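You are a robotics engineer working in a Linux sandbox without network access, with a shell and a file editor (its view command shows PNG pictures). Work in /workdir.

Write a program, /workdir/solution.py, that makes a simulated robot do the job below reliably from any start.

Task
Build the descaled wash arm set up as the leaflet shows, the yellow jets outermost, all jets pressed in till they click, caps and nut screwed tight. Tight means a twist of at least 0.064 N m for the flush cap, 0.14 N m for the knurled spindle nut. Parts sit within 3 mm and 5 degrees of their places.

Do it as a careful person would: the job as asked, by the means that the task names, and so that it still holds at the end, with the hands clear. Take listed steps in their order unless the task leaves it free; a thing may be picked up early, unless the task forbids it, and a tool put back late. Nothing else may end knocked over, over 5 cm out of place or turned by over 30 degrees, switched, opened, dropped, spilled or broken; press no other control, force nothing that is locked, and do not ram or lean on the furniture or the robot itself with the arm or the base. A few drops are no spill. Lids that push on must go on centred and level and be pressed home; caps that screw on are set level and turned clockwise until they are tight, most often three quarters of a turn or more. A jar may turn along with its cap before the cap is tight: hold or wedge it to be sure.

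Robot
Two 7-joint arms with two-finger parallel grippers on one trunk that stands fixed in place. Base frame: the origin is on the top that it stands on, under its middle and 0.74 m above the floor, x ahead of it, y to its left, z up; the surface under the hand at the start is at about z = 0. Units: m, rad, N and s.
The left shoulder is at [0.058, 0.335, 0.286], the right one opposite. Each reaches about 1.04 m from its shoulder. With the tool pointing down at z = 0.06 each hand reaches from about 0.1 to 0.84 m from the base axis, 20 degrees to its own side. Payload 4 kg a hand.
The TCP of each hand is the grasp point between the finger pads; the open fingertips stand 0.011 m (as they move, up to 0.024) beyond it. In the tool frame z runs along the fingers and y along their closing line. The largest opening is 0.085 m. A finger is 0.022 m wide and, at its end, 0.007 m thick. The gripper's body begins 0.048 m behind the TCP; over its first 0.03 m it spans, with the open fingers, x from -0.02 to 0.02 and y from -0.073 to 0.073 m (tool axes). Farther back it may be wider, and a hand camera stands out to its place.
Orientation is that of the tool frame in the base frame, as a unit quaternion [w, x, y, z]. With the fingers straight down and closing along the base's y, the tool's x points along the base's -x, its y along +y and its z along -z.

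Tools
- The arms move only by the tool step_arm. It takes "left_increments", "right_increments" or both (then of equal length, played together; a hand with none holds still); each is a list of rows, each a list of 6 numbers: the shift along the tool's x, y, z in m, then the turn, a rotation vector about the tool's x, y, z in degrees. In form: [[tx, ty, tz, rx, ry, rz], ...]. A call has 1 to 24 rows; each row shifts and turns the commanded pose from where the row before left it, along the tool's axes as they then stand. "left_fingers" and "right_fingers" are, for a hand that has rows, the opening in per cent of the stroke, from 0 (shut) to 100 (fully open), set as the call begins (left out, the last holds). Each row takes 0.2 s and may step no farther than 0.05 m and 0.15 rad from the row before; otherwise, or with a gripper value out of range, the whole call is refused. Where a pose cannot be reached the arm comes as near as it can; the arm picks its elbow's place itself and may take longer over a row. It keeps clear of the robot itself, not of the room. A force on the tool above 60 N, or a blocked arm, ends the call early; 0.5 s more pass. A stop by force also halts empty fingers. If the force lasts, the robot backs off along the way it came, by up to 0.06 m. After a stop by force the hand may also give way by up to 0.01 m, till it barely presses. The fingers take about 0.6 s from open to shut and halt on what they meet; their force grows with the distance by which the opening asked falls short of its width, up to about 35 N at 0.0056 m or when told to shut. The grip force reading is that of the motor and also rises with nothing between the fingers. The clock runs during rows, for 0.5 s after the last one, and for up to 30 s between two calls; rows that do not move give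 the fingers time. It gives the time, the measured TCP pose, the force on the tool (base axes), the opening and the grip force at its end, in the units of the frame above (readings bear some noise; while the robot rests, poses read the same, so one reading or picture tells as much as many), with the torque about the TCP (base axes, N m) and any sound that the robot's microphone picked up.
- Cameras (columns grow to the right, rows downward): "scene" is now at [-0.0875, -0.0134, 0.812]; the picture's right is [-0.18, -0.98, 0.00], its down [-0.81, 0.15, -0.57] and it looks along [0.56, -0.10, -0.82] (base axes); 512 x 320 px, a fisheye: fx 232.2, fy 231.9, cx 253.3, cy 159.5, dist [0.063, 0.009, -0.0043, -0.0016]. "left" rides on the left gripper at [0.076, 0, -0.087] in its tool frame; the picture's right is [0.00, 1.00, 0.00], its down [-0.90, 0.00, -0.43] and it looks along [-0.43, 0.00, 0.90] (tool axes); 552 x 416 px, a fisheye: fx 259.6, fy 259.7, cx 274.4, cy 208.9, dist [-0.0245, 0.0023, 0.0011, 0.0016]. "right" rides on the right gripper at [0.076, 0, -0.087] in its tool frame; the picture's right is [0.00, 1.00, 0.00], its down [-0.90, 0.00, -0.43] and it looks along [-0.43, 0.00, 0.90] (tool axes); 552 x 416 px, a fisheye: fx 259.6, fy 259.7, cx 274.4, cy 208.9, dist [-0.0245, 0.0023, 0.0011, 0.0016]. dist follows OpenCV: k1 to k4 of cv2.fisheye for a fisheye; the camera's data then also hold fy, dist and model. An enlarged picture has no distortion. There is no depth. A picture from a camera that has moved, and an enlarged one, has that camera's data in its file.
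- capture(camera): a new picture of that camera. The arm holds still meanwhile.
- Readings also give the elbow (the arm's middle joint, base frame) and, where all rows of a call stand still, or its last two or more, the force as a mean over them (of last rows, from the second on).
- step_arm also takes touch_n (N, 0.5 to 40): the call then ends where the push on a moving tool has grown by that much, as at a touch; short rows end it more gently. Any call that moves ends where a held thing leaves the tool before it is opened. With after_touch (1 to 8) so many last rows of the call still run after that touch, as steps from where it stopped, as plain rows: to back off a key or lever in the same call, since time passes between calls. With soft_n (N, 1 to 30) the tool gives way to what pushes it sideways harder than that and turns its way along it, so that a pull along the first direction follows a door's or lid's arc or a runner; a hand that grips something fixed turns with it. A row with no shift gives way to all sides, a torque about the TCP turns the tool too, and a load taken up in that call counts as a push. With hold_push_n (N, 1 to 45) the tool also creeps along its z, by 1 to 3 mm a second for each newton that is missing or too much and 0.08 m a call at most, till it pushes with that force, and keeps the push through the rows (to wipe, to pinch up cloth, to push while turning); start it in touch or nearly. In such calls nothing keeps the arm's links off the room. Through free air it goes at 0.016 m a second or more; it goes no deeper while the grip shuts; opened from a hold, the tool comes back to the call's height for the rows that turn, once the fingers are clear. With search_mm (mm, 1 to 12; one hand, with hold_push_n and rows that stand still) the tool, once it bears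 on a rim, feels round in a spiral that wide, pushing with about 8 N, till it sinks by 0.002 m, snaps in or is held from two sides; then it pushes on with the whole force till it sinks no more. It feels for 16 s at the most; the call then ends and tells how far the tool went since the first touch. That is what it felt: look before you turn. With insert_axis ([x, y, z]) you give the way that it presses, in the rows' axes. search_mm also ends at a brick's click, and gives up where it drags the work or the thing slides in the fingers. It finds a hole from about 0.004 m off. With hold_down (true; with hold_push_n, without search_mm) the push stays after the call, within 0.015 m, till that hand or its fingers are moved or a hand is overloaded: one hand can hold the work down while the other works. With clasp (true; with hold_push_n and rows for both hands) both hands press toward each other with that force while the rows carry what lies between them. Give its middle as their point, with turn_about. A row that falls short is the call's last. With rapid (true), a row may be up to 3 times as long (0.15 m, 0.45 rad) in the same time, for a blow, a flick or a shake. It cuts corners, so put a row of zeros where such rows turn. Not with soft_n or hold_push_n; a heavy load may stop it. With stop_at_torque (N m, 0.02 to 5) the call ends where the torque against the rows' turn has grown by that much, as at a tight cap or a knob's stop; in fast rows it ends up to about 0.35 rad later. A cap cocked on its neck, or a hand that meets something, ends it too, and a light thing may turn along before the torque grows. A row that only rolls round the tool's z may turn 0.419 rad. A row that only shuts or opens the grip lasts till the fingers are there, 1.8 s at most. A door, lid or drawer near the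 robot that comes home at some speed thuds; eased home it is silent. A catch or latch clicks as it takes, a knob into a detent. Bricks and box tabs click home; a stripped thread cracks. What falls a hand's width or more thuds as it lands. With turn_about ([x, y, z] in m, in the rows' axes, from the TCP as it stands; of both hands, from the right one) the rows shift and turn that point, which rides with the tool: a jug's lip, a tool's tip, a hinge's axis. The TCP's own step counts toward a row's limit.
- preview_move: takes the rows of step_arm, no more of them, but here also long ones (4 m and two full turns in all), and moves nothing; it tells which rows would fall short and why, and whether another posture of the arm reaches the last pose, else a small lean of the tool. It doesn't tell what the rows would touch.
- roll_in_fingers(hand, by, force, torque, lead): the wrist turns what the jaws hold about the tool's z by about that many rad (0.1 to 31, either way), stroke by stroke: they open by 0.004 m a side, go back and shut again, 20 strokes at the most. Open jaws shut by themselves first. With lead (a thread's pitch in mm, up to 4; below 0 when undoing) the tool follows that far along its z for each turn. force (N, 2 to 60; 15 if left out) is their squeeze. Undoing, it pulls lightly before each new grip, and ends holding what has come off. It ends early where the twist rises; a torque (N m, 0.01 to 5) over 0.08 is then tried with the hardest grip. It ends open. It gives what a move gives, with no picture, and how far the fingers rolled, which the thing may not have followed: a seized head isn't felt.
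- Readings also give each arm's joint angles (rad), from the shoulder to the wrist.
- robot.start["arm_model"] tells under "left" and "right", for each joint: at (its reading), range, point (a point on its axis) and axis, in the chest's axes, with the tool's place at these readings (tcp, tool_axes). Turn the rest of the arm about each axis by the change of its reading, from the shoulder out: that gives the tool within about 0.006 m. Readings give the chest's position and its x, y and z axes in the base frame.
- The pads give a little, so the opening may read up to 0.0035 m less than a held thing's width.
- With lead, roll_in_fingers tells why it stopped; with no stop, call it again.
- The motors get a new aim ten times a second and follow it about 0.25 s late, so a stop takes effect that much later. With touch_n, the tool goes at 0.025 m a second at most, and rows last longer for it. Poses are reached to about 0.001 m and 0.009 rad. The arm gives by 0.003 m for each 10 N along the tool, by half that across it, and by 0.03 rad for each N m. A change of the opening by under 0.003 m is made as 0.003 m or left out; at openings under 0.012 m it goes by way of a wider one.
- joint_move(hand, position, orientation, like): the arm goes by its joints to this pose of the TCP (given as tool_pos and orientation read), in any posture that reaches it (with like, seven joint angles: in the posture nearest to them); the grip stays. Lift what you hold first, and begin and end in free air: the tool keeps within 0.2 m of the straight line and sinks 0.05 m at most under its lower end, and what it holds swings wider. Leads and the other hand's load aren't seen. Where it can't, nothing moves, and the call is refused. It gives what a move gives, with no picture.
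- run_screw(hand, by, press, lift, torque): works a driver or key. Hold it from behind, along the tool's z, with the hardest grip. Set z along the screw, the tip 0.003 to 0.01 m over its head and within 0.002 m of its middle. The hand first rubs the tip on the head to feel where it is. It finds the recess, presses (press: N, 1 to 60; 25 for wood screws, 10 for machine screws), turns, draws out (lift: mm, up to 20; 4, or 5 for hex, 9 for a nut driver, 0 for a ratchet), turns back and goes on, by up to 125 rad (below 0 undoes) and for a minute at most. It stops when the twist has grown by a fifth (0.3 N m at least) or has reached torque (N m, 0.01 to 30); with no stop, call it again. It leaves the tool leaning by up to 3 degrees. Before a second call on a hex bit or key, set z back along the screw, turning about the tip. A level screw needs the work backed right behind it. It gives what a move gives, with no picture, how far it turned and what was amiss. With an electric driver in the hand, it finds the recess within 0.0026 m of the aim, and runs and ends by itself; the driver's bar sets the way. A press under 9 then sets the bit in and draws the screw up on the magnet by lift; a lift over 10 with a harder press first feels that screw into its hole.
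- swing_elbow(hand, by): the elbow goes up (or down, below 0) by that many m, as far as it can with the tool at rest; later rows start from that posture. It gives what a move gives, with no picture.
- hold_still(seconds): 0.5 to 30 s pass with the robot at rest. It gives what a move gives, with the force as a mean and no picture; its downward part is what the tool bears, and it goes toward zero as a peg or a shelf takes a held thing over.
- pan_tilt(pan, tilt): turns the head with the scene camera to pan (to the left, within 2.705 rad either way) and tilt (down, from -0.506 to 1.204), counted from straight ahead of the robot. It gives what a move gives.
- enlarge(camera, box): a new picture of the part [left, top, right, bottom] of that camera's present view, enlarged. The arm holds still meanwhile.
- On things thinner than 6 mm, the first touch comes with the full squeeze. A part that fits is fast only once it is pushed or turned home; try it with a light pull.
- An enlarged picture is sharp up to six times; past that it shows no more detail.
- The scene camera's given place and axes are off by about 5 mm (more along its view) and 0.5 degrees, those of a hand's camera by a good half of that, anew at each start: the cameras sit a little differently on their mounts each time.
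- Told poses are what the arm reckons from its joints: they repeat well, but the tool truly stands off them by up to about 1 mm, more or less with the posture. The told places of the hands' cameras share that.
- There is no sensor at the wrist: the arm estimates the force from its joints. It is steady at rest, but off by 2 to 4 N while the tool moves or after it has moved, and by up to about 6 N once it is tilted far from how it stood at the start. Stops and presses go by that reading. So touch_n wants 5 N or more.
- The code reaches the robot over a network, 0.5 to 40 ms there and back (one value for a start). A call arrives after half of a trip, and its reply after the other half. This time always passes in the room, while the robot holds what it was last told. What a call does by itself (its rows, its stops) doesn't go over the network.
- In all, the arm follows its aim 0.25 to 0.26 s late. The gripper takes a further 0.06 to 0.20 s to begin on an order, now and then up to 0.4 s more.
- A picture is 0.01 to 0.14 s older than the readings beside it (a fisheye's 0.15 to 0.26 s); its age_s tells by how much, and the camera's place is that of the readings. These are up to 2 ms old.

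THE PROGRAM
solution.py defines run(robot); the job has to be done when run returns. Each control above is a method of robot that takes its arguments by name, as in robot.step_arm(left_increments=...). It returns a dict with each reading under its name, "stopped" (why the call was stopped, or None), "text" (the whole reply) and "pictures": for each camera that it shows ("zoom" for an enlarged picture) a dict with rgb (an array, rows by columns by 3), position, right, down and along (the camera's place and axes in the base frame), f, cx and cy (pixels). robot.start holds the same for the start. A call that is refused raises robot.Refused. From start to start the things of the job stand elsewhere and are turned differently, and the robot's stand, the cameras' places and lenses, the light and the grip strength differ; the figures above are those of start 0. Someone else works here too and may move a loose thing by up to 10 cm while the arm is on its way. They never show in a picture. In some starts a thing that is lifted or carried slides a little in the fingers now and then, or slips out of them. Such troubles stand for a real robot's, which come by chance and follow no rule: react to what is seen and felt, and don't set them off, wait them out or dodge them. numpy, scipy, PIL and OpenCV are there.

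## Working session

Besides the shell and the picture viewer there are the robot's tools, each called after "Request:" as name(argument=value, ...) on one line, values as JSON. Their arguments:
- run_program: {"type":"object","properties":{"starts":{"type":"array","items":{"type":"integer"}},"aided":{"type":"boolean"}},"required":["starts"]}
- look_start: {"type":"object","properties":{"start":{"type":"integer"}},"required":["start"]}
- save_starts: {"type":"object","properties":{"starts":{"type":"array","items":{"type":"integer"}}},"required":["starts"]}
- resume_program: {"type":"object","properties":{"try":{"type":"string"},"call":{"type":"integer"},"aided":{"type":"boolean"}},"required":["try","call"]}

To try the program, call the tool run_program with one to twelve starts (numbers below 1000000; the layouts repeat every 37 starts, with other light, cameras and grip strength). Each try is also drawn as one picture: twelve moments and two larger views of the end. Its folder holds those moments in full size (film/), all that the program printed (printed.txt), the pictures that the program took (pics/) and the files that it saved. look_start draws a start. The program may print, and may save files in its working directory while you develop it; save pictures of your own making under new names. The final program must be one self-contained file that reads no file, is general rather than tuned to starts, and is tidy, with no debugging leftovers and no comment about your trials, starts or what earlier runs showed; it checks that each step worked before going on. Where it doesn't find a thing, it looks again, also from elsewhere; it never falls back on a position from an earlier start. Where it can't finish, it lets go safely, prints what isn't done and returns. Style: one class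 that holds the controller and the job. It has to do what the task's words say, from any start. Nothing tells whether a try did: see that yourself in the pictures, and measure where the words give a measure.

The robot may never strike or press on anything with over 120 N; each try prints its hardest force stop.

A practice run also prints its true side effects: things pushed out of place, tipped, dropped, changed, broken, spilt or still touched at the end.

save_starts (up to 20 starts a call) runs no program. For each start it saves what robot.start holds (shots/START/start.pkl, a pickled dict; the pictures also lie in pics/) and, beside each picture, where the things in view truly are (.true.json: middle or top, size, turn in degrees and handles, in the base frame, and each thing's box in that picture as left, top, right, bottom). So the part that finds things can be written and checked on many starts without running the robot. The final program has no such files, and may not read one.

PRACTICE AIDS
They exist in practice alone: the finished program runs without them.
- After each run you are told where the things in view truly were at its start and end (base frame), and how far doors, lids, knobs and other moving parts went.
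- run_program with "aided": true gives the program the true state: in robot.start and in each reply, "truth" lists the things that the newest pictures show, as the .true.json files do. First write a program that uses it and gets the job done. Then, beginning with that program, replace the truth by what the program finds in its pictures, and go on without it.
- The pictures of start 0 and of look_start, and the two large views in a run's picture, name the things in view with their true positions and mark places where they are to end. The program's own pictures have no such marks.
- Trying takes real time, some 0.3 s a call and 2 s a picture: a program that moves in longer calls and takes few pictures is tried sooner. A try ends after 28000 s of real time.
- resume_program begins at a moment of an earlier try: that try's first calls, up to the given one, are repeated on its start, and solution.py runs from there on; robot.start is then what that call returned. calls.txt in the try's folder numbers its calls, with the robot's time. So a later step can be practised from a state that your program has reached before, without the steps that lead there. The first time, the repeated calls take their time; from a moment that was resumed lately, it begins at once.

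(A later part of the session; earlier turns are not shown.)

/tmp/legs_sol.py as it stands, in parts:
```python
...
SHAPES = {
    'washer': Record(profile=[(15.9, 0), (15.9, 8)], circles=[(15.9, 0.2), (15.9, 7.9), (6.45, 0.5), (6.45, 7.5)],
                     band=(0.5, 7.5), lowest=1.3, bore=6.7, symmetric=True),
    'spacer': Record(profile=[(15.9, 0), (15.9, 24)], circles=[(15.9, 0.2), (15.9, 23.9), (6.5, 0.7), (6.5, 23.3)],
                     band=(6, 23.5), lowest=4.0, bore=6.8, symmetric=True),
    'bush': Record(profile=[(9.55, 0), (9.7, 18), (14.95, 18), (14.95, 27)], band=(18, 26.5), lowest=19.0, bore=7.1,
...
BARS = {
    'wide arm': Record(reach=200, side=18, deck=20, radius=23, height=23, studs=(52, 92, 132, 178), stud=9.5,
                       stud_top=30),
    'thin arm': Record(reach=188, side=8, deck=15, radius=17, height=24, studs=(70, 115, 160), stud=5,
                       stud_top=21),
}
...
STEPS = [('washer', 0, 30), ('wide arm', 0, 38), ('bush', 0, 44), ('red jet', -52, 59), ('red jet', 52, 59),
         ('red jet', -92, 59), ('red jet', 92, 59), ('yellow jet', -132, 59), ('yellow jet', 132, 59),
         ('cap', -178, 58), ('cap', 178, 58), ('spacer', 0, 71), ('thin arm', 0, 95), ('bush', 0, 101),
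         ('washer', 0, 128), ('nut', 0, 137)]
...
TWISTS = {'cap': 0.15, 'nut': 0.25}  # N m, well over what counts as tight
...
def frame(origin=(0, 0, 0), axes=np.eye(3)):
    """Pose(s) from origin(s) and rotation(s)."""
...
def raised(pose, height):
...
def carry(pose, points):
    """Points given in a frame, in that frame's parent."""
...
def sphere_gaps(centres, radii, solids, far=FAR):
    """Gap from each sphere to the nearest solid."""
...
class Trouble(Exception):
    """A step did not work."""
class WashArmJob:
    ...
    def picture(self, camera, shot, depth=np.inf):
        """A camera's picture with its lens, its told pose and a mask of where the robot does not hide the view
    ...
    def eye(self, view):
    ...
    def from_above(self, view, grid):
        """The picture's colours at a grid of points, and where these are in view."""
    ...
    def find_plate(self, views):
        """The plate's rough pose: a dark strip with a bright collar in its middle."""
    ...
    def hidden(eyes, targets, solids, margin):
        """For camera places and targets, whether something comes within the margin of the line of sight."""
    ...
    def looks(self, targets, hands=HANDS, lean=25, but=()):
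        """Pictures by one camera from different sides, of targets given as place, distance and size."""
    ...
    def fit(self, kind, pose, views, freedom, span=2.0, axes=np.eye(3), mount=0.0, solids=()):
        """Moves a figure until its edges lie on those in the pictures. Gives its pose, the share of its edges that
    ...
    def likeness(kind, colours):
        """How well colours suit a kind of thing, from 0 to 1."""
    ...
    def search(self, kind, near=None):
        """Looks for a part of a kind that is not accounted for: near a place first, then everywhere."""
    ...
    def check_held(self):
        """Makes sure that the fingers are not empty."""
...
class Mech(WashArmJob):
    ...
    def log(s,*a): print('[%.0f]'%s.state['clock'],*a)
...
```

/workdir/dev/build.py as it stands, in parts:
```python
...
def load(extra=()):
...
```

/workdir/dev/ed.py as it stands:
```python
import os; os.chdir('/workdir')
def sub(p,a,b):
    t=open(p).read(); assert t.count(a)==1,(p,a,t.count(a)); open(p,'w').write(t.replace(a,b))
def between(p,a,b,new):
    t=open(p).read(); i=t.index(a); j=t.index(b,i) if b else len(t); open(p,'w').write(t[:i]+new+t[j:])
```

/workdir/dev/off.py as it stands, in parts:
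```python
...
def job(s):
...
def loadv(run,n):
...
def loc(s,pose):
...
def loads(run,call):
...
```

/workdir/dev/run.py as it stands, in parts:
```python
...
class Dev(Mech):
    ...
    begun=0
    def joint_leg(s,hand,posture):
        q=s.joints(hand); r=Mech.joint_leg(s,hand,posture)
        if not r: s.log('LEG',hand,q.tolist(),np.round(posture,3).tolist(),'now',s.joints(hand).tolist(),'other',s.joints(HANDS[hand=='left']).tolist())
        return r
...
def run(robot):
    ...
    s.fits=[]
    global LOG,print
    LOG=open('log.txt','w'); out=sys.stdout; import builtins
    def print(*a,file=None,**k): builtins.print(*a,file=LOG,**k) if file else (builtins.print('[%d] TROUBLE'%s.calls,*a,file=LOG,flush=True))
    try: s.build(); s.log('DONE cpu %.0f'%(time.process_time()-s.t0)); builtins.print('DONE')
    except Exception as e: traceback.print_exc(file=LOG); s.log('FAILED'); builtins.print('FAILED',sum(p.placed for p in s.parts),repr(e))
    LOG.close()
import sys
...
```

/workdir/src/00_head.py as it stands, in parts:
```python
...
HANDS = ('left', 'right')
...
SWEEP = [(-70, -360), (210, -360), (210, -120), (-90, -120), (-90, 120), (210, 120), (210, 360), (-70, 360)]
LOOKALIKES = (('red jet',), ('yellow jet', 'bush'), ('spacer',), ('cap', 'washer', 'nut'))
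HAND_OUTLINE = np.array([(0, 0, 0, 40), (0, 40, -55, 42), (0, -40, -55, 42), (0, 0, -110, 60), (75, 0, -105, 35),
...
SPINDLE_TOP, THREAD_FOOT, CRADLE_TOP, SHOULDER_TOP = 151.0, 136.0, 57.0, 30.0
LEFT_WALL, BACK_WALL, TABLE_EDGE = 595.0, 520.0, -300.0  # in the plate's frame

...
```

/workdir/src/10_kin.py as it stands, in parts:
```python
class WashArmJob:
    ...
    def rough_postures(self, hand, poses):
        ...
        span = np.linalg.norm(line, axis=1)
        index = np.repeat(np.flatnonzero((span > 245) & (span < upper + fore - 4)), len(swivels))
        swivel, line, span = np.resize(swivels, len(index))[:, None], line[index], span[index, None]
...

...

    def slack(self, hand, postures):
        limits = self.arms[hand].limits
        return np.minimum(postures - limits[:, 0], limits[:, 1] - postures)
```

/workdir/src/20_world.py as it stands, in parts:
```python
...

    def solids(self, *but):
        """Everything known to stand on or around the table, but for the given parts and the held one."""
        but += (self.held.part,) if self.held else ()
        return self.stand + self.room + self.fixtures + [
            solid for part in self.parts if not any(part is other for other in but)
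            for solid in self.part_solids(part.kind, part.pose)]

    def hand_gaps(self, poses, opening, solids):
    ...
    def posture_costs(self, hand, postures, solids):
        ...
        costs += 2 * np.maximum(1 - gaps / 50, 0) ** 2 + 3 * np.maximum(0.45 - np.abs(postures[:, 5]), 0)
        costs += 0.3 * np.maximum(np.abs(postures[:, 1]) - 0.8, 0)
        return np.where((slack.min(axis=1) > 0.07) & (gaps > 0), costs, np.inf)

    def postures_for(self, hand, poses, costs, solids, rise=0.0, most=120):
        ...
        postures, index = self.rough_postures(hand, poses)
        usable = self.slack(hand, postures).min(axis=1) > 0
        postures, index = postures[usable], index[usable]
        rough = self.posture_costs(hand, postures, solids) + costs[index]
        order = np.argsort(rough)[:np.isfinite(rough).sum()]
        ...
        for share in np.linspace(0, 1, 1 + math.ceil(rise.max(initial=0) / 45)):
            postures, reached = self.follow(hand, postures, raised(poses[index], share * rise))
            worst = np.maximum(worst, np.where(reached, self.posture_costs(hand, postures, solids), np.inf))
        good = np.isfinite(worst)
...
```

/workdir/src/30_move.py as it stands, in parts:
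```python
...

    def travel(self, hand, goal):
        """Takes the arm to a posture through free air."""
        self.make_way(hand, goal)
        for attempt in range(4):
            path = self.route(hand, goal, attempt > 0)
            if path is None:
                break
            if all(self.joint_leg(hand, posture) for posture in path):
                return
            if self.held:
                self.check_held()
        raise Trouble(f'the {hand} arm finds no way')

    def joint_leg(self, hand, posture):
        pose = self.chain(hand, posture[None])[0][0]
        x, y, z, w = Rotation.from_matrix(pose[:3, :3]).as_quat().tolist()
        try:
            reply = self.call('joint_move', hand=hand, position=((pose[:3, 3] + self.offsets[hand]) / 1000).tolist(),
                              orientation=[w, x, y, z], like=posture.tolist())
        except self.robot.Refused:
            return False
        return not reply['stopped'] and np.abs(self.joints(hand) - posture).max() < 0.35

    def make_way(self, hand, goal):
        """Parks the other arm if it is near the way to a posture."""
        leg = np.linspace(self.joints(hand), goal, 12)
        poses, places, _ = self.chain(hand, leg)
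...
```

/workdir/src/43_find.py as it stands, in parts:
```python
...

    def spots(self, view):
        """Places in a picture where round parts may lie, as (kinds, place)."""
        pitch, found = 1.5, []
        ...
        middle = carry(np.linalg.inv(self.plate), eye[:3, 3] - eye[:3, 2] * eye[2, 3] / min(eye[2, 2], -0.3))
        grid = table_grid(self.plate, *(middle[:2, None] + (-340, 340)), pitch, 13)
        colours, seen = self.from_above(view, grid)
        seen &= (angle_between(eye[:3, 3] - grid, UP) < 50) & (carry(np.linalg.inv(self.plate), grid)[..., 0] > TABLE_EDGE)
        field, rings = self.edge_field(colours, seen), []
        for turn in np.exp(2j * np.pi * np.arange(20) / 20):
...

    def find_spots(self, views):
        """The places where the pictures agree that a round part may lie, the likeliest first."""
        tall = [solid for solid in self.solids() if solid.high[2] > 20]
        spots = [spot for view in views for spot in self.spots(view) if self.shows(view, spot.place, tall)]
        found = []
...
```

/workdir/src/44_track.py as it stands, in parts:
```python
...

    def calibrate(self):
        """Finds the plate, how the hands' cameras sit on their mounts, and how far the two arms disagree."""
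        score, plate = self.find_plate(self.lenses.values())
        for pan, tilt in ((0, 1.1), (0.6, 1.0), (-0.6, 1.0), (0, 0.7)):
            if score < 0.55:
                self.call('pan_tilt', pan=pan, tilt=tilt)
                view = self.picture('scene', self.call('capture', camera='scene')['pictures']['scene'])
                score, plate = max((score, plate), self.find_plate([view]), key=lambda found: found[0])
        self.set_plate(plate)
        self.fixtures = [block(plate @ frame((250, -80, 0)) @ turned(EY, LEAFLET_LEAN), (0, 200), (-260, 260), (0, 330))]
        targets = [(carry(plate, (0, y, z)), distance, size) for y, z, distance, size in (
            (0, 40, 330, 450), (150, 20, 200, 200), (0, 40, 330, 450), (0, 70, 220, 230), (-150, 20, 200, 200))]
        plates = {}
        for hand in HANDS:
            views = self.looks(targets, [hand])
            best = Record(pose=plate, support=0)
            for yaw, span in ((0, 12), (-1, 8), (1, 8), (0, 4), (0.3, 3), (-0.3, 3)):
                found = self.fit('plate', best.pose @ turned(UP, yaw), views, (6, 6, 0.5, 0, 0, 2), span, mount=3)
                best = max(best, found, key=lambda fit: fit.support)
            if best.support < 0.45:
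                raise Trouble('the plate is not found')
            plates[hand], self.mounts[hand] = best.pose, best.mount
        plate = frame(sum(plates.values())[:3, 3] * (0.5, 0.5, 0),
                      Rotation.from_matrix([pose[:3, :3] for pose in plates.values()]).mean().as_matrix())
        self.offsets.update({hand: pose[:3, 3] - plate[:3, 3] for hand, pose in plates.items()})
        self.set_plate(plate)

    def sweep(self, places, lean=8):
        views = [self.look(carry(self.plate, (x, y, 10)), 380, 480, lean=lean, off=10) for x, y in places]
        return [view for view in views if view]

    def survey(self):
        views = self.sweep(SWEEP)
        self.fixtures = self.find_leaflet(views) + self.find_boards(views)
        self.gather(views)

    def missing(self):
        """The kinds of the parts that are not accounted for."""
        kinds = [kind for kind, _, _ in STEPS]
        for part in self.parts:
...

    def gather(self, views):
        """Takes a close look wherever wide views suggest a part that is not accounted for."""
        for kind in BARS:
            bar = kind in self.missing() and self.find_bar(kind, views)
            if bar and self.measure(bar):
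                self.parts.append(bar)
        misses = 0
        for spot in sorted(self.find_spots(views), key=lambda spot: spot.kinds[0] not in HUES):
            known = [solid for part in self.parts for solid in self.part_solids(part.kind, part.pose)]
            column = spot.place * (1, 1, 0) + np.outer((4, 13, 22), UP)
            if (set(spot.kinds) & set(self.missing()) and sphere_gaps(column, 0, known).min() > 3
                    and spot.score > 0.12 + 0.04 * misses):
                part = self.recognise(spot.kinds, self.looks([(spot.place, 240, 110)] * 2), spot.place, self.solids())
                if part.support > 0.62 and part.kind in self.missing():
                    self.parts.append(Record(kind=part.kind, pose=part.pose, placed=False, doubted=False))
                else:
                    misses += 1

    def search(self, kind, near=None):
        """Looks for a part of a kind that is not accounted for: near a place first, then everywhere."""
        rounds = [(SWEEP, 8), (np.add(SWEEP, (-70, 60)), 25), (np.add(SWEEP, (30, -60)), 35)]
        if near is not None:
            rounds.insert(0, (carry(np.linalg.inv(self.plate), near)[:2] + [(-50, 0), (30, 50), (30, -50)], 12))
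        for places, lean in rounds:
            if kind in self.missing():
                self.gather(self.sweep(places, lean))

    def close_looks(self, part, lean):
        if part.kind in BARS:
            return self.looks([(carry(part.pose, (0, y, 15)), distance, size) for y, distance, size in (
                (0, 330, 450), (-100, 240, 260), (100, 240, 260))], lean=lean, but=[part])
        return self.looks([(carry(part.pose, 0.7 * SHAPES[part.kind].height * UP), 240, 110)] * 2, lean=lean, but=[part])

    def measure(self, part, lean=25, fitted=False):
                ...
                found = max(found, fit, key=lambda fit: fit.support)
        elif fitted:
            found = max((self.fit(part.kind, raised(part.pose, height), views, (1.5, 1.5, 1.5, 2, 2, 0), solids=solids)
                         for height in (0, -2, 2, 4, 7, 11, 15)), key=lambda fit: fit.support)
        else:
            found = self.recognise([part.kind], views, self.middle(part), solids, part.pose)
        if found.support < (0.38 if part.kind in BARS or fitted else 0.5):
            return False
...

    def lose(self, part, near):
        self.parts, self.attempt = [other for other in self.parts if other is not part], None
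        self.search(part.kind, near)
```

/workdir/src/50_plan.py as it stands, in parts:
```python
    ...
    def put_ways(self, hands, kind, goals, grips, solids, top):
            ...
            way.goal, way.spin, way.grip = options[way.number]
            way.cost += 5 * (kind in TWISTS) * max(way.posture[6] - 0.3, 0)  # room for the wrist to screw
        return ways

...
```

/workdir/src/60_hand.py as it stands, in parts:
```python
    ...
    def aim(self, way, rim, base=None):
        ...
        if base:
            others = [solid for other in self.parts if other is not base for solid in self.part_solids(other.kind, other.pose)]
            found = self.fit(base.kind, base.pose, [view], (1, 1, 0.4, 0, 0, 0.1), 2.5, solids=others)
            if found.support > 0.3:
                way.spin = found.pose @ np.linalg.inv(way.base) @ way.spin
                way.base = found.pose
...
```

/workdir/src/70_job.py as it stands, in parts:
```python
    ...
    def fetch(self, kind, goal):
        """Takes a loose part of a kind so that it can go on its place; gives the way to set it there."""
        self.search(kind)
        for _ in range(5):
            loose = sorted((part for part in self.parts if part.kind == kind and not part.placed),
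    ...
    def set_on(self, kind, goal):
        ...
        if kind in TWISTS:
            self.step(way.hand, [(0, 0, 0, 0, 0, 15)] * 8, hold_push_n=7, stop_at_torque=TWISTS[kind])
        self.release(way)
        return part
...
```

Request:
run_program(starts=[22,6,7,14,10])

```text
start 22: the program ran to its end; ended at 76 s after 31 calls; force stops 0; side effects: none; picture: runs/032_start22/film.png
truly, at the start (base frame, m): wide wash arm middle [0.327, -0.031, 0.029], turned -89.0 degrees; thin rinse arm middle [0.416, -0.003, 0.026], turned 89.0 degrees; thrust washer middle [0.201, 0.218, 0.012], turned 153.0 degrees; thrust washer middle [0.435, 0.38, 0.004], turned -143.0 degrees; hub bush middle [0.028, 0.141, 0.014], turned -143.0 degrees; hub bush middle [0.215, 0.326, 0.022], turned 176.0 degrees; hub spacer middle [0.314, 0.209, 0.017], turned -138.0 degrees; drive jet middle [0.184, -0.4, 0.01], turned 106.0 degrees; wash jet middle [0.131, -0.109, 0.01], turned -105.0 degrees; wash jet middle [0.216, 0.055, 0.02], turned 120.0 degrees; wash jet middle [0.372, -0.426, 0.01], turned -23.0 degrees; wash jet middle [0.442, -0.395, 0.013], turned -42.0 degrees; drive jet middle [0.185, -0.206, 0.02], turned -17.0 degrees; flush cap middle [0.117, -0.204, 0.009], turned -114.0 degrees; flush cap middle [0.285, -0.475, 0.009], turned -100.0 degrees; knurled spindle nut middle [0.022, 0.229, 0.011], turned 29.0 degrees
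truly, at the end (base frame, m): wide wash arm middle [0.327, -0.031, 0.029], turned -89.0 degrees; thin rinse arm middle [0.416, -0.003, 0.026], turned 89.0 degrees; thrust washer middle [0.201, 0.218, 0.012], turned 153.0 degrees; thrust washer middle [0.435, 0.38, 0.004], turned -143.0 degrees; hub bush middle [0.028, 0.141, 0.014], turned -143.0 degrees; hub bush middle [0.215, 0.326, 0.022], turned 176.0 degrees; hub spacer middle [0.314, 0.209, 0.017], turned -138.0 degrees; drive jet middle [0.184, -0.4, 0.01], turned 106.0 degrees; wash jet middle [0.216, 0.055, 0.02], turned 120.0 degrees; wash jet middle [0.372, -0.426, 0.01], turned -23.0 degrees; wash jet middle [0.442, -0.395, 0.013], turned -42.0 degrees; flush cap middle [0.117, -0.204, 0.009], turned -114.0 degrees; flush cap middle [0.285, -0.475, 0.009], turned -100.0 degrees; knurled spindle nut middle [0.022, 0.229, 0.011], turned 29.0 degrees
case right True True
   1 True moved [ 0.01 -0.02  0.03 -0.   -0.03  0.01  0.03]
back True
   0.25 True moved [ 0.03 -0.03  0.06 -0.   -0.04 -0.01  0.04]
   0.5 True moved [ 0.   -0.02  0.02 -0.   -0.02 -0.    0.03]
   0.75 True moved [ 0.1  -0.    0.08  0.    0.01  0.   -0.02]
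   1 True moved [ 0.02 -0.02  0.04 -0.   -0.03  0.    0.03]
back True
   1.25 True moved [ 0.04 -0.03  0.08 -0.   -0.05  0.01  0.05]
   1.5 True moved [ 0.03 -0.03  0.06 -0.   -0.04  0.01  0.04]
case left True True
   1 False REFUSED [ 0.3   0.62 -0.69 -0.09 -0.91  0.57  0.77]
   0.25 True moved [ 0.01 -0.02  0.04 -0.01 -0.03  0.    0.03]
   0.5 True moved [ 0.02 -0.03  0.06 -0.   -0.05 -0.01  0.04]
   0.75 True moved [ 0.01 -0.03  0.06  0.   -0.06 -0.02  0.03]
   1 True moved [ 0.   -0.02  0.03 -0.   -0.04 -0.02  0.02]
back True
   1.25 False REFUSED [ 0.37  0.78 -0.86 -0.11 -1.14  0.71  0.96]
   1.5 False REFUSED [ 0.44  0.94 -1.04 -0.14 -1.37  0.85  1.15]

start 6: the program ran to its end; ended at 7 s after 9 calls; force stops 0; side effects: none; picture: runs/032_start6/film.png
truly, at the start (base frame, m): wide wash arm middle [0.351, 0.07, 0.029], turned -90.0 degrees; thin rinse arm middle [0.421, 0.07, 0.026], turned -90.0 degrees; thrust washer middle [0.483, 0.333, 0.008], turned -122.0 degrees; thrust washer middle [0.558, 0.474, 0.004], turned 145.0 degrees; hub bush middle [0.131, 0.394, 0.014], turned -62.0 degrees; hub bush middle [0.37, 0.338, 0.022], turned -129.0 degrees; hub spacer middle [0.24, 0.189, 0.022], turned -12.0 degrees; drive jet middle [0.195, 0.04, 0.01], turned 179.0 degrees; wash jet middle [0.402, -0.306, 0.017], turned -46.0 degrees; wash jet middle [0.237, -0.178, 0.01], turned 46.0 degrees; wash jet middle [0.2, -0.334, 0.01], turned 100.0 degrees; wash jet middle [0.246, -0.307, 0.018], turned 158.0 degrees; drive jet middle [0.481, -0.046, 0.01], turned 2.0 degrees; flush cap middle [0.283, -0.045, 0.019], turned -102.0 degrees; flush cap middle [0.079, -0.16, 0.009], turned 27.0 degrees; knurled spindle nut middle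 [0.106, 0.234, 0.011], turned 109.0 degrees
truly, at the end (base frame, m): wide wash arm middle [0.351, 0.07, 0.029], turned -90.0 degrees; thin rinse arm middle [0.421, 0.07, 0.026], turned -90.0 degrees; thrust washer middle [0.483, 0.333, 0.008], turned -122.0 degrees; thrust washer middle [0.558, 0.474, 0.004], turned 145.0 degrees; hub bush middle [0.131, 0.394, 0.014], turned -62.0 degrees; hub bush middle [0.37, 0.338, 0.022], turned -129.0 degrees; hub spacer middle [0.24, 0.189, 0.022], turned -12.0 degrees; drive jet middle [0.195, 0.04, 0.01], turned 179.0 degrees; wash jet middle [0.402, -0.306, 0.017], turned -46.0 degrees; wash jet middle [0.237, -0.178, 0.01], turned 46.0 degrees; wash jet middle [0.2, -0.334, 0.01], turned 100.0 degrees; wash jet middle [0.246, -0.307, 0.018], turned 158.0 degrees; drive jet middle [0.481, -0.046, 0.01], turned 2.0 degrees; flush cap middle [0.283, -0.045, 0.019], turned -102.0 degrees; flush cap middle [0.079, -0.16, 0.009], turned 27.0 degrees; knurled spindle nut middle [0.106, 0.234, 0.011], turned 109.0 degrees
case right True True
   1 False REFUSED [-0.45  1.09  0.65 -0.44 -1.3  -0.33 -0.36]
   0.25 True moved [ 0.04 -0.    0.04  0.   -0.   -0.    0.01]
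   0.5 True moved [-0.01 -0.   -0.01 -0.   -0.   -0.    0.  ]
   0.75 True moved [-0.01 -0.   -0.   -0.   -0.   -0.    0.  ]
   1 False REFUSED [-0.12  0.27  0.16 -0.11 -0.33 -0.09 -0.09]
   1.25 False REFUSED [-0.23  0.54  0.32 -0.22 -0.65 -0.17 -0.18]
   1.5 False REFUSED [-0.34  0.81  0.48 -0.33 -0.98 -0.25 -0.27]

start 7: the program ran to its end; ended at 38 s after 17 calls; force stops 0; side effects: none; picture: runs/032_start7/film.png
truly, at the start (base frame, m): wide wash arm middle [0.39, -0.102, 0.029], turned -92.0 degrees; thin rinse arm middle [0.46, -0.105, 0.026], turned -92.0 degrees; thrust washer middle [0.332, 0.203, 0.012], turned 102.0 degrees; thrust washer middle [0.078, -0.033, 0.004], turned -107.0 degrees; hub bush middle [0.319, 0.283, 0.014], turned -79.0 degrees; hub bush middle [0.169, 0.278, 0.014], turned 96.0 degrees; hub spacer middle [0.155, 0.188, 0.012], turned 131.0 degrees; drive jet middle [0.305, -0.501, 0.01], turned -158.0 degrees; wash jet middle [0.161, -0.156, 0.01], turned -81.0 degrees; wash jet middle [0.291, -0.337, 0.013], turned 84.0 degrees; wash jet middle [0.172, -0.306, 0.01], turned -163.0 degrees; wash jet middle [0.496, -0.381, 0.01], turned -177.0 degrees; drive jet middle [0.274, -0.076, 0.02], turned -90.0 degrees; flush cap middle [0.215, -0.206, 0.014], turned -104.0 degrees; flush cap middle [0.442, -0.403, 0.017], turned -45.0 degrees; knurled spindle nut middle [0.475, 0.285, 0.011], turned 115.0 degrees
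truly, at the end (base frame, m): wide wash arm middle [0.39, -0.102, 0.029], turned -92.0 degrees; thin rinse arm middle [0.46, -0.105, 0.026], turned -92.0 degrees; thrust washer middle [0.332, 0.203, 0.012], turned 102.0 degrees; thrust washer middle [0.078, -0.033, 0.004], turned -107.0 degrees; hub bush middle [0.319, 0.283, 0.014], turned -79.0 degrees; hub bush middle [0.169, 0.278, 0.014], turned 96.0 degrees; hub spacer middle [0.155, 0.188, 0.012], turned 131.0 degrees; drive jet middle [0.305, -0.501, 0.01], turned -158.0 degrees; wash jet middle [0.161, -0.156, 0.01], turned -81.0 degrees; wash jet middle [0.291, -0.337, 0.013], turned 84.0 degrees; wash jet middle [0.172, -0.306, 0.01], turned -163.0 degrees; wash jet middle [0.496, -0.381, 0.01], turned -177.0 degrees; drive jet middle [0.274, -0.076, 0.02], turned -90.0 degrees; flush cap middle [0.215, -0.206, 0.014], turned -104.0 degrees; flush cap middle [0.442, -0.403, 0.017], turned -45.0 degrees; knurled spindle nut middle [0.475, 0.285, 0.011], turned 115.0 degrees
case right True True
   1 False REFUSED [ 0.28  0.64  0.42  0.22 -0.11 -0.28 -0.11]
   0.25 True moved [-0.01 -0.01 -0.    0.   -0.   -0.    0.01]
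   0.5 True moved [ 0.03  0.01 -0.01 -0.    0.02  0.02 -0.02]
   0.75 True moved [ 0.01  0.01 -0.01 -0.    0.01  0.01 -0.01]
   1 True moved [ 0.05  0.06 -0.09 -0.01  0.08  0.05 -0.08]
back True
   1.25 False REFUSED [ 0.35  0.8   0.53  0.27 -0.14 -0.35 -0.13]
   1.5 False REFUSED [ 0.42  0.96  0.64  0.33 -0.17 -0.42 -0.16]

start 14: the program ran to its end; ended at 52 s after 16 calls; force stops 0; side effects: none; picture: runs/032_start14/film.png
truly, at the start (base frame, m): wide wash arm middle [0.522, 0.298, 0.029], turned -135.0 degrees; thin rinse arm middle [0.571, 0.249, 0.026], turned -135.0 degrees; thrust washer middle [0.788, 0.611, 0.004], turned -68.0 degrees; thrust washer middle [0.611, 0.599, 0.012], turned 162.0 degrees; hub bush middle [0.41, 0.448, 0.014], turned -37.0 degrees; hub bush middle [0.636, 0.717, 0.014], turned -163.0 degrees; hub spacer middle [0.722, 0.313, 0.012], turned 45.0 degrees; drive jet middle [0.398, 0.383, 0.01], turned -4.0 degrees; wash jet middle [0.572, 0.181, 0.01], turned 87.0 degrees; wash jet middle [0.187, 0.19, 0.01], turned -45.0 degrees; wash jet middle [0.456, 0.041, 0.01], turned 16.0 degrees; wash jet middle [0.36, 0.035, 0.018], turned 159.0 degrees; drive jet middle [0.279, 0.293, 0.01], turned 2.0 degrees; flush cap middle [0.2, 0.017, 0.009], turned 174.0 degrees; flush cap middle [0.327, 0.242, 0.019], turned -143.0 degrees; knurled spindle nut middle [0.675, 0.505, 0.019], turned 30.0 degrees
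truly, at the end (base frame, m): wide wash arm middle [0.522, 0.298, 0.029], turned -135.0 degrees; thin rinse arm middle [0.571, 0.249, 0.026], turned -135.0 degrees; thrust washer middle [0.788, 0.611, 0.004], turned -68.0 degrees; thrust washer middle [0.611, 0.599, 0.012], turned 162.0 degrees; hub bush middle [0.41, 0.448, 0.014], turned -37.0 degrees; hub bush middle [0.636, 0.717, 0.014], turned -163.0 degrees; hub spacer middle [0.722, 0.313, 0.012], turned 45.0 degrees; drive jet middle [0.398, 0.383, 0.01], turned -4.0 degrees; wash jet middle [0.572, 0.181, 0.01], turned 87.0 degrees; wash jet middle [0.187, 0.19, 0.01], turned -45.0 degrees; wash jet middle [0.456, 0.041, 0.01], turned 16.0 degrees; wash jet middle [0.36, 0.035, 0.018], turned 159.0 degrees; drive jet middle [0.279, 0.293, 0.01], turned 2.0 degrees; flush cap middle [0.2, 0.017, 0.009], turned 174.0 degrees; flush cap middle [0.327, 0.242, 0.019], turned -143.0 degrees; knurled spindle nut middle [0.675, 0.505, 0.019], turned 30.0 degrees
case left True True
   1 False REFUSED [ 0.75 -0.57  0.32  0.09  0.18  0.03  0.22]
   0.25 True moved [ 0.03  0.01 -0.    0.    0.03 -0.01 -0.02]
   0.5 True moved [ 0.02  0.   -0.    0.    0.02 -0.   -0.01]
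   0.75 True moved [-0.  0.  0.  0. -0. -0. -0.]
   1 True moved [-0.14 -0.02  0.11  0.   -0.18  0.05  0.12]
back True
   1.25 False moved [-2.25 -1.57  1.86 -0.02  1.6   0.53 -0.96]
   1.5 False REFUSED [-2.08 -1.71  1.93  0.    1.64  0.54 -0.9 ]

start 10: the program ran to its end; ended at 40 s after 13 calls; force stops 0; side effects: none; picture: runs/032_start10/film.png
truly, at the start (base frame, m): wide wash arm middle [0.367, 0.295, 0.029], turned -100.0 degrees; thin rinse arm middle [0.436, 0.283, 0.026], turned -100.0 degrees; thrust washer middle [0.077, 0.436, 0.004], turned -152.0 degrees; thrust washer middle [0.408, 0.729, 0.004], turned -163.0 degrees; hub bush middle [0.405, 0.58, 0.022], turned 60.0 degrees; hub bush middle [0.264, 0.359, 0.024], turned -110.0 degrees; hub spacer middle [0.55, 0.64, 0.012], turned 8.0 degrees; drive jet middle [0.202, 0.281, 0.01], turned 42.0 degrees; wash jet middle [0.429, 0.037, 0.018], turned -102.0 degrees; wash jet middle [0.155, 0.134, 0.01], turned -70.0 degrees; wash jet middle [0.506, -0.122, 0.01], turned 147.0 degrees; wash jet middle [0.323, 0.045, 0.018], turned -110.0 degrees; drive jet middle [0.216, -0.111, 0.01], turned 4.0 degrees; flush cap middle [0.244, 0.199, 0.019], turned 50.0 degrees; flush cap middle [0.379, -0.122, 0.009], turned 176.0 degrees; knurled spindle nut middle [0.249, 0.642, 0.019], turned -106.0 degrees
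truly, at the end (base frame, m): wide wash arm middle [0.367, 0.295, 0.029], turned -100.0 degrees; thin rinse arm middle [0.436, 0.283, 0.026], turned -100.0 degrees; thrust washer middle [0.077, 0.436, 0.004], turned -152.0 degrees; thrust washer middle [0.408, 0.729, 0.004], turned -163.0 degrees; hub bush middle [0.405, 0.58, 0.022], turned 60.0 degrees; hub bush middle [0.264, 0.359, 0.024], turned -110.0 degrees; hub spacer middle [0.55, 0.64, 0.012], turned 8.0 degrees; drive jet middle [0.202, 0.281, 0.01], turned 42.0 degrees; wash jet middle [0.429, 0.037, 0.018], turned -102.0 degrees; wash jet middle [0.155, 0.134, 0.01], turned -70.0 degrees; wash jet middle [0.506, -0.122, 0.01], turned 147.0 degrees; wash jet middle [0.323, 0.045, 0.018], turned -110.0 degrees; drive jet middle [0.216, -0.111, 0.01], turned 4.0 degrees; flush cap middle [0.244, 0.199, 0.019], turned 50.0 degrees; flush cap middle [0.379, -0.122, 0.009], turned 176.0 degrees; knurled spindle nut middle [0.249, 0.642, 0.019], turned -106.0 degrees
case right True True
   1 True moved [-0.    0.   -0.01 -0.    0.    0.   -0.01]
back True
   0.25 True moved [-0.01 -0.01 -0.06 -0.    0.06 -0.01 -0.01]
   0.5 True moved [-0.02 -0.   -0.05 -0.01  0.04 -0.01 -0.02]
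   0.75 True moved [-0.01 -0.01 -0.04  0.    0.03 -0.01 -0.01]
   1 True moved [-0.01 -0.   -0.01 -0.    0.01 -0.   -0.01]
back True
   1.25 True moved [-0.01 -0.   -0.01 -0.01  0.01 -0.   -0.01]
   1.5 False moved [-0.01 -0.02  0.04 -0.08 -0.06 -0.16 -0.01]
```

```bash
cd /workdir; cat > /tmp/e.py <<'E'
from ed import *
sub('src/10_kin.py','(span > 245)','(span > 238)')
sub('src/20_world.py','(slack.min(axis=1) > 0.07)','(slack.min(axis=1) > 0.03)')
sub('src/20_world.py',"""        costs += 0.3 * np.maximum(np.abs(postures[:, 1]) - 0.8, 0)
""","""        costs += 0.3 * np.maximum(np.abs(postures[:, 1]) - 0.8, 0) + 60 * np.maximum(0.09 - slack.min(axis=1), 0)
""")
sub('src/20_world.py',"""        usable = self.slack(hand, postures).min(axis=1) > 0
        postures, index = postures[usable], index[usable]
""","""        usable = self.slack(hand, postures).min(axis=1) > -0.03
        postures, index = np.clip(postures[usable], *(self.arms[hand].limits + (0.04, -0.04)).T), index[usable]
""")
sub('src/20_world.py',"""            postures, reached = self.follow(hand, postures, raised(poses[index], share * rise))
""","""            postures, reached = self.follow(hand, postures, raised(poses[index], share * rise))
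""")
sub('src/50_plan.py',"""            way.cost += 5 * (kind in TWISTS) * max(way.posture[6] - 0.3, 0)  # room for the wrist to screw
""","""            way.cost += 5 * (kind in TWISTS) * max(2.7 - self.wrist_room(way.hand, way.posture), 0)
""")
sub('src/10_kin.py',"""        return np.minimum(postures - limits[:, 0], limits[:, 1] - postures)
""","""        return np.minimum(postures - limits[:, 0], limits[:, 1] - postures)

    def wrist_room(self, hand, posture):
        \"\"\"How many rad the wrist can still roll in the sense that tightens a screw.\"\"\"
        return self.arms[hand].limits[6, 1] - self.arms[hand].signs[6] * posture[6]
""")
sub('src/70_job.py',"""            self.step(way.hand, [(0, 0, 0, 0, 0, 15)] * 8, hold_push_n=7, stop_at_torque=TWISTS[kind])
""","""            turn = np.clip(math.degrees(self.wrist_room(way.hand, self.joints(way.hand)) - 0.3), 8, 120)
            self.step(way.hand, [(0, 0, 0, 0, 0, turn / 8)] * 8, hold_push_n=7, stop_at_torque=TWISTS[kind])
""")
between('src/30_move.py','    def travel(','    def make_way','''    def travel(self, hand, goal):
        """Takes the arm to a posture through free air."""
        self.make_way(hand, goal)
        for attempt in range(5):
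            path = self.route(hand, goal, attempt > 1)
            if path is None:
                break
            if all(self.joint_leg(hand, posture) for posture in path):
                return
            if self.held:
                self.check_held()
        raise Trouble(f'the {hand} arm finds no way')

    def joint_leg(self, hand, posture, halvings=2):
        """One straight joint move, in pieces if it is refused; tells whether it ends in the posture."""
        pose = self.chain(hand, posture[None])[0][0]
        x, y, z, w = Rotation.from_matrix(pose[:3, :3]).as_quat().tolist()
        try:
            reply = self.call('joint_move', hand=hand, position=((pose[:3, 3] + self.offsets[hand]) / 1000).tolist(),
                              orientation=[w, x, y, z], like=posture.tolist())
        except self.robot.Refused:
            pieces = (self.joints(hand) + posture) / 2, posture
            return halvings > 0 and all(self.joint_leg(hand, piece, halvings - 1) for piece in pieces)
        return not reply['stopped'] and np.abs(self.joints(hand) - posture).max() < 0.45

''')
sub('dev/run.py',"""    def joint_leg(s,hand,posture):
        q=s.joints(hand); r=Mech.joint_leg(s,hand,posture)""","""    def joint_leg(s,hand,posture,*a):
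        q=s.joints(hand); r=Mech.joint_leg(s,hand,posture,*a); print(s.calls,hand,bool(s.held),r,q.tolist(),np.round(posture,3).tolist(),s.joints(hand).tolist(),file=LEGS)""")
sub('dev/run.py',"""    global LOG,print
""","""    global LOG,print,LEGS
    LEGS=open('legs.txt','w')
""")
sub('dev/run.py',"builtins.print(*a,file=LOG,**k) if file","builtins.print(*a,file=file,**k) if file")
sub('dev/run.py',"    LOG.close()","    LOG.close(); LEGS.close()")
E
./pp /tmp/e.py; cat > /tmp/a.py <<'E'
from off import *
s=loads('031_start10',1001)
kind,y,z=STEPS[s.done]; goal=s.goal(y,z)
part=[p for p in s.parts if p.kind=='cap' and not p.placed][0]
for dy in (0,-5,-10,-15,-20,-30):
  w=s.pick_ways(s.fitting_grips(kind, frame((0,dy,0))@goal), s.solids(part)); print(dy,'goal picks',len(w),set(x.hand for x in w), w and (w[0].cost,w[0].posture))
w=s.plan_aside(part); print(loc(s,w[1].spin))
E
./pp /tmp/a.py; sed -n '/TROUBLE wide arm: the left/,+0p;/take wide arm/p' runs/031_start7/log.txt runs/031_start22/log.txt
```

```text
0 goal picks 293 {'left'} (np.float64(1.3385002028479294), array([-1.69,  0.65, -1.63,  2.33,  0.78,  1.02,  0.62]))
-5 goal picks 118 {'left'} (np.float64(1.8233394189836871), array([-1.68,  0.64, -1.64,  2.34,  0.78,  1.02,  0.86]))
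-10 goal picks 48 {'left'} (np.float64(2.2947594036687122), array([-1.67,  0.64, -1.65,  2.35,  0.78,  1.01,  1.1 ]))
-15 goal picks 48 {'left'} (np.float64(2.751374190336767), array([-1.66,  0.64, -1.65,  2.35,  0.78,  1.01,  1.08]))
-20 goal picks 48 {'left'} (np.float64(3.192706138391753), array([-1.65,  0.64, -1.66,  2.36,  0.78,  1.01,  0.79]))
-30 goal picks 48 {'left'} (np.float64(4.039130073285888), array([-1.62,  0.64, -1.68,  2.37,  0.77,  1.01, -1.87]))
(160.0 -420.0 0.0|0.00 0.00 1.00 y-44.91)
[334] TROUBLE wide arm: the left arm finds no way
[397 732] take wide arm left (0, 0) open 52.0 cost 0.0 (130.8 17.3 14.4|-0.00 -0.00 1.00 y-2.13)
[339 678] take wide arm left (0, 0) open 52.0 cost 0.0 (117.3 -10.8 14.1|-0.01 -0.00 1.00 y0.56)
[339] TROUBLE wide arm: the left arm finds no way
[339 678] take wide arm left (32, 0) open 52.0 cost 0.4 (117.3 -10.8 14.1|-0.01 -0.00 1.00 y0.56)
```

```bash
cd /workdir; cat > /tmp/e.py <<'E'
from ed import *
between('src/43_find.py','    def recognise(','        fits = [judged(','''    def judge(self, kind, pose, views, freedom, span, solids):
        """Fits a round part to the pictures; its support also tells how well the colours suit it."""
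        part = self.fit(kind, pose, views, freedom, span, solids=solids)
        core = carry(part.pose, SHAPES[kind].core)
        shares = [self.likeness(kind, colours[seen & ~self.hidden(view.told[:3, 3], core, solids, 0.0)])
                  for view in views for colours, seen in [self.from_above(view, core[None])]]
        part.support *= min(np.concatenate(shares + [[0]]).mean() / 0.6, 1.0)
        return part

    def recognise(self, kinds, views, place, solids, *expected):
        """The loose round part that best explains the pictures near a place."""
        def judged(kind, pose, span):
            part = self.judge(kind, pose, views, (2, 2, 2, 10, 10, 10), span, solids)
            part.support *= np.clip(1.3 + sphere_gaps(carry(part.pose, SHAPES[kind].core), 0, solids).min() / 5, 0, 1)
            return part
''')
E
./pp /tmp/e.py; cat > /tmp/a.py <<'E'
from off import *
import re,collections
from multiprocessing import Pool
def work(st):
    run=f'031_start{st}/'; out=[]
    L=open(f'runs/031_start{st}/log.txt').read().split('\n'); done=0
    for i,l in enumerate(L[:-1]):
        m=re.search(r'measure (.*) True sup (\S+) v\[(\d+), (\d+)\]',l)
        if m and '=== STEP' in L[i+1] and m[1] not in BARS:
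            s,v1=loadv(run,int(m[3])); _,v2=loadv(run,int(m[4])); s.done=sum(p.placed for p in s.parts)
            kind,y,z=STEPS[s.done]; goal=s.goal(y,z)
            if kind!=m[1]: continue
            part=min([p for p in s.parts if p.kind==kind],key=lambda p:np.linalg.norm(p.pose[:3,3]-goal[:3,3]))
            def sc(kind,goal,sol):
                a=max(s.fit(kind,raised(goal,h),[v1,v2],(1.5,1.5,1.5,2,2,0),solids=sol).support for h in (0,-2,2,4,7,11,15))
                b=max(s.judge(kind,raised(goal,h),[v1,v2],(1.5,1.5,1.5,2,2,0),2.0,sol).support for h in (0,-2,2,4,7,11,15))
                return a,b
            out.append((kind,'present',*sc(kind,goal,s.solids(part))))
            part.pose=goal
            for k2,y2,z2 in STEPS[s.done+1:]:
                if k2 not in BARS and abs(y2-y)<50 and (y2 or z2-z<30):
                    out.append((k2,'absent',*sc(k2,s.goal(y2,z2),s.solids()))); break
    return out
R=collections.defaultdict(list)
with Pool(8) as p:
    for o in p.map(work,[2,5,6,7,11,12,13,14,19,22,23]):
        for k,w,a,b in o: R[k,w].append((a,b))
for k in sorted(R): 
    a=np.array(R[k]); print(k,len(a),'edges',np.percentile(a[:,0],[0,10,50,90,100]),'judged',np.percentile(a[:,1],[0,10,50,90,100]))
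E
nproc; time ./pp /tmp/a.py
```

```text
2multiprocessing.pool.RemoteTraceback: 
"""
Traceback (most recent call last):
  File "/tmp/a.py", line 10, in work
    s,v1=loadv(run,int(m[3])); _,v2=loadv(run,int(m[4])); s.done=sum(p.placed for p in s.parts)
         ~~~~~^^^^^^^^^^^^^^^
  File "/workdir/dev/off.py", line 54, in loadv
    f=glob.glob(f'/workdir/runs/{run}*/v{n:03d}_*.pkl')[0]; d=pickle.load(open(f,'rb')); v=Record(**{**d,'slopes':{}})
      ~~~~~~~~~~~~~~~~~~~~~~~~~~~~~~~~~~~~~~~~~~~~~~~~~^^^
IndexError: list index out of range
"""

The above exception was the direct cause of the following exception:

Traceback (most recent call last):
  File "/tmp/a.py", line 26, in <module>
    for o in p.map(work,[2,5,6,7,11,12,13,14,19,22,23]):
             ~~~~~^^^^^^^^^^^^^^^^^^^^^^^^^^^^^^^^^^^^^
IndexError: list index out of range

real	0m0.414s
user	0m0.337s
sys	0m0.070s
```

```bash
cd /workdir; sed -i "s#runs/{run}\*/#runs/{run}/#" dev/off.py; sed -i "s#run=f'031_start{st}/'#run=f'031_start{st}'#; s/Pool(8)/Pool(2)/" /tmp/a.py; time ./pp /tmp/a.py
```

```text
('bush', 'absent') 11 edges [0.1  0.11 0.12 0.14 0.17] judged [0.   0.   0.   0.01 0.01]
('bush', 'present') 22 edges [0.72 0.75 0.79 0.84 0.89] judged [0.72 0.75 0.79 0.84 0.89]
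('cap', 'absent') 22 edges [0.13 0.14 0.16 0.21 0.24] judged [0.02 0.02 0.03 0.06 0.06]
('cap', 'present') 23 edges [0.   0.74 0.8  0.83 0.83] judged [0.   0.74 0.8  0.83 0.83]
('nut', 'absent') 11 edges [0.29 0.3  0.32 0.35 0.36] judged [0.29 0.3  0.32 0.35 0.36]
('red jet', 'absent') 22 edges [0.18 0.19 0.21 0.25 0.26] judged [0.   0.   0.   0.   0.01]
('red jet', 'present') 44 edges [0.76 0.77 0.8  0.81 0.82] judged [0.76 0.77 0.8  0.81 0.82]
('spacer', 'absent') 11 edges [0.19 0.19 0.22 0.23 0.26] judged [0. 0. 0. 0. 0.]
('spacer', 'present') 11 edges [0.83 0.85 0.85 0.89 0.9 ] judged [0.83 0.85 0.85 0.89 0.9 ]
('washer', 'absent') 11 edges [0.29 0.3  0.34 0.42 0.48] judged [0.08 0.09 0.14 0.21 0.23]
('washer', 'present') 22 edges [0.81 0.83 0.84 0.87 0.88] judged [0.81 0.83 0.84 0.87 0.88]
('yellow jet', 'absent') 22 edges [0.16 0.17 0.21 0.23 0.27] judged [0. 0. 0. 0. 0.]
('yellow jet', 'present') 22 edges [0.77 0.78 0.81 0.82 0.82] judged [0.77 0.78 0.81 0.82 0.82]
real	0m48.215s
user	1m29.859s
sys	0m0.457s
```

```bash
cd /workdir; cat > /tmp/e.py <<'E'
from ed import *
# search on a level
sub('src/43_find.py','''    def spots(self, view):
        """Places in a picture where round parts may lie, as (kinds, place)."""''','''    def spots(self, view, level):
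        """Places at a height where a picture suggests round parts, as records."""''')
sub('src/43_find.py',"(-340, 340)), pitch, 13)","(-340, 340)), pitch, level)")
sub('src/43_find.py','''        seen &= (angle_between(eye[:3, 3] - grid, UP) < 50) & (carry(np.linalg.inv(self.plate), grid)[..., 0] > TABLE_EDGE)
''','''        x, y, _ = carry(np.linalg.inv(self.plate), grid).transpose(2, 0, 1)
        seen &= angle_between(eye[:3, 3] - grid, UP) < 50
        seen &= x > TABLE_EDGE if level == ON_TABLE else (np.abs(x) < 45) & (np.abs(y) < 220)
''')
sub('src/43_find.py','def find_spots(self, views):','def find_spots(self, views, level):')
sub('src/43_find.py','self.spots(view) if','self.spots(view, level) if')
sub('src/00_head.py','LEFT_WALL, BACK','ON_TABLE, ON_ARM = 13.0, 68.0  # heights of the middles of loose parts\nLEFT_WALL, BACK')
between('src/44_track.py','    def calibrate(','    def sweep(','''    def calibrate(self):
        """Finds the plate, turning the head as far as need be, and calibrates the hands on it."""
        views = list(self.lenses.values())
        for pans in ((), (0, 0.6, -0.6), (0.3, -0.3, 1.1, -1.1)):
            for pan in pans:
                self.call('pan_tilt', pan=pan, tilt=1.0)
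                views.append(self.picture('scene', self.call('capture', camera='scene')['pictures']['scene']))
            score, plate = self.find_plate(views)
            if score > (0.35 if pans else 0.55) and self.calibrate_hands(plate):
                return
        raise Trouble('the plate is not found')

    def calibrate_hands(self, plate):
        """Measures the plate, how the hands' cameras sit on their mounts, and how far the two arms disagree; tells
        whether the plate is there."""
        self.set_plate(plate)
        leaflet = plate @ frame((250, -80, 0)) @ turned(EY, LEAFLET_LEAN)
        self.fixtures, fits = [block(leaflet, (0, 200), (-260, 260), (0, 330))], {}
        targets = [(carry(plate, (0, y, z)), distance, size) for y, z, distance, size in (
            (0, 40, 330, 450), (150, 20, 200, 200), (0, 40, 330, 450), (0, 70, 220, 230), (-150, 20, 200, 200))]
        for hand in HANDS:
            views, best = self.looks(targets, [hand]), Record(pose=plate, support=0)
            for yaw, span in ((0, 12), (-1, 8), (1, 8), (0, 4), (0.3, 3), (-0.3, 3)):
                found = self.fit('plate', best.pose @ turned(UP, yaw), views, (6, 6, 0.5, 0, 0, 2), span, mount=3)
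                best = max(best, found, key=lambda fit: fit.support)
            if best.support < 0.45:
                return False
            fits[hand], self.mounts[hand] = best.pose, best.mount
        poses = np.array(list(fits.values()))
        plate = frame(poses[:, :3, 3].mean(axis=0) * (1, 1, 0), Rotation.from_matrix(poses[:, :3, :3]).mean().as_matrix())
        self.offsets.update({hand: (pose - plate)[:3, 3] for hand, pose in fits.items()})
        self.set_plate(plate)
        return True

''')
between('src/44_track.py','    def survey(','    def missing(','''    def survey(self):
        """Finds the leaflet, the boards and the parts."""
        views = self.sweep(SWEEP)
        self.fixtures = self.find_leaflet(views) + self.find_boards(views)
        self.gather(views)
        self.search(self.missing())

''')
between('src/44_track.py','    def gather(','    def close_looks(','''    def gather(self, views):
        """Takes a close look wherever wide views suggest a part that is not accounted for."""
        for kind in BARS:
            bar = kind in self.missing() and self.find_bar(kind, views)
            if bar and self.measure(bar):
                self.parts.append(bar)
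        for level in (ON_TABLE, ON_ARM) if self.done > 1 else (ON_TABLE,):
            misses = 0
            for spot in sorted(self.find_spots(views, level), key=lambda spot: spot.kinds[0] not in HUES):
                column = spot.place + np.outer((-9 * (level == ON_TABLE), 0, 9), UP)
                if (set(spot.kinds) & set(self.missing()) and spot.score > 0.12 + 0.04 * misses
                        and sphere_gaps(column, 0, self.solids_of(self.parts)).min() > 3):
                    misses += not self.identify(spot)

    def identify(self, spot):
        """Takes note of the part at a spot; tells whether it is one that was not accounted for."""
        found = self.recognise(spot.kinds, self.looks([(spot.place, 240, 110)] * 2), spot.place, self.solids())
        wanted = found.support > 0.62 and found.kind in self.missing()
        if wanted:
            self.parts.append(Record(kind=found.kind, pose=found.pose, placed=False, doubted=False))
        return wanted

    def search(self, kinds, near=None):
        """Looks for the parts of these kinds that are not accounted for: near a place first, then ever farther."""
        rounds = [(np.add(SWEEP, (-70, 60)), 20), (SWEEP, 8), (np.add(SWEEP, (30, -60)), 35), (OUTSKIRTS, 15)]
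        if near is not None:
            rounds.insert(0, (carry(np.linalg.inv(self.plate), near)[:2] + [(-50, 0), (30, 50), (30, -50)], 12))
        for places, lean in rounds:
            if set(kinds) & set(self.missing()):
                self.gather(self.sweep(places, lean))

''')
between('src/44_track.py',"        elif fitted:","        else:\n            found = self.recognise",'''        elif fitted:
            found = max((self.judge(part.kind, raised(part.pose, height), views, (1.5, 1.5, 1.5, 2, 2, 0), 2.0, solids)
                         for height in (0, -2, 2, 4, 7, 11, 15, 18)), key=lambda fit: fit.support)
''')
sub('src/44_track.py',"(0.38 if part.kind in BARS or fitted else 0.5)","(0.38 if part.kind in BARS else 0.5)")
between('src/44_track.py',"    def lose(",None,'''    def lose(self, part, near):
        """Looks for a part that was last near a place. It may have fallen onto its own place."""
        kind, y, z = STEPS[self.done]
        part.pose, self.attempt = self.goal(y, z), None
        if part.kind != kind or np.linalg.norm((near - part.pose[:3, 3])[:2]) > 80 or not self.measure(part, 40, True):
            self.parts = [other for other in self.parts if other is not part]
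            self.search([part.kind], near)

''')
sub('src/00_head.py','LOOKALIKES =','OUTSKIRTS = [(-120, -640), (160, -640), (400, -520), (400, 380), (160, 500), (-120, 500), (-220, 0)]\nLOOKALIKES =')
sub('src/20_world.py','''    def solids(self, *but):
        """Everything known to stand on or around the table, but for the given parts and the held one."""
        but += (self.held.part,) if self.held else ()
        return self.stand + self.room + self.fixtures + [
            solid for part in self.parts if not any(part is other for other in but)
            for solid in self.part_solids(part.kind, part.pose)]
''','''    def solids_of(self, parts, but=()):
        return [solid for part in parts if not any(part is other for other in but)
                for solid in self.part_solids(part.kind, part.pose)]

    def solids(self, *but):
        """Everything known to stand on or around the table, but for the given parts and the held one."""
        but += (self.held.part,) if self.held else ()
        return self.stand + self.room + self.fixtures + self.solids_of(self.parts, but)
''')
sub('src/60_hand.py','''            others = [solid for other in self.parts if other is not base for solid in self.part_solids(other.kind, other.pose)]
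            found = self.fit(base.kind, base.pose, [view], (1, 1, 0.4, 0, 0, 0.1), 2.5, solids=others)
''','''            found = self.fit(base.kind, base.pose, [view], (1, 1, 0.4, 0, 0, 0.1), 2.5,
                             solids=self.solids_of(self.parts, [base]))
''')
sub('src/70_job.py',"        self.search(kind)\n","        self.search([kind])\n")
E
./pp /tmp/e.py; cat > /tmp/a.py <<'E'
from off import *
import os
P=pickle.load(open('/workdir/dev/plates.pkl','rb'))
for st in range(25):
    s=job(st); sc,p=s.find_plate(s.lenses.values()); print(st,'%.2f'%sc,(p[:2,3]-P[st][0]) if isinstance(P[st],tuple) else (p-P[st])[:2,3],end='; ')
E
./pp /tmp/a.py; ls shots
```

```text
0 1.53 [0. 0.]; 1 1.42 [0. 0.]; 2 1.58 [0. 0.]; 3 1.44 [0. 4.]; 4 1.61 [0. 0.]; 5 1.45 [0. 0.]; 6 1.48 [-4.  0.]; 7 1.54 [0. 0.]; 8 1.46 [4. 4.]; 9 1.46 [0. 4.]; 10 1.30 [0. 4.]; 11 1.48 [0. 0.]; 12 1.48 [0. 0.]; 13 1.42 [8. 0.]; 14 1.50 [0. 0.]; 15 1.52 [0. 4.]; 16 1.25 [0. 0.]; 17 1.46 [4. 0.]; 18 1.61 [0. 0.]; 19 1.54 [ 0. -4.]; 20 1.52 [0. 0.]; 21 1.45 [0. 4.]; 22 1.36 [-4.  0.]; 23 1.37 [4. 0.]; 24 1.52 [0. 0.]; 0
1
10
11
12
13
14
15
16
17
18
19
2
20
21
22
23
24
3
4
5
6
7
8
9
```

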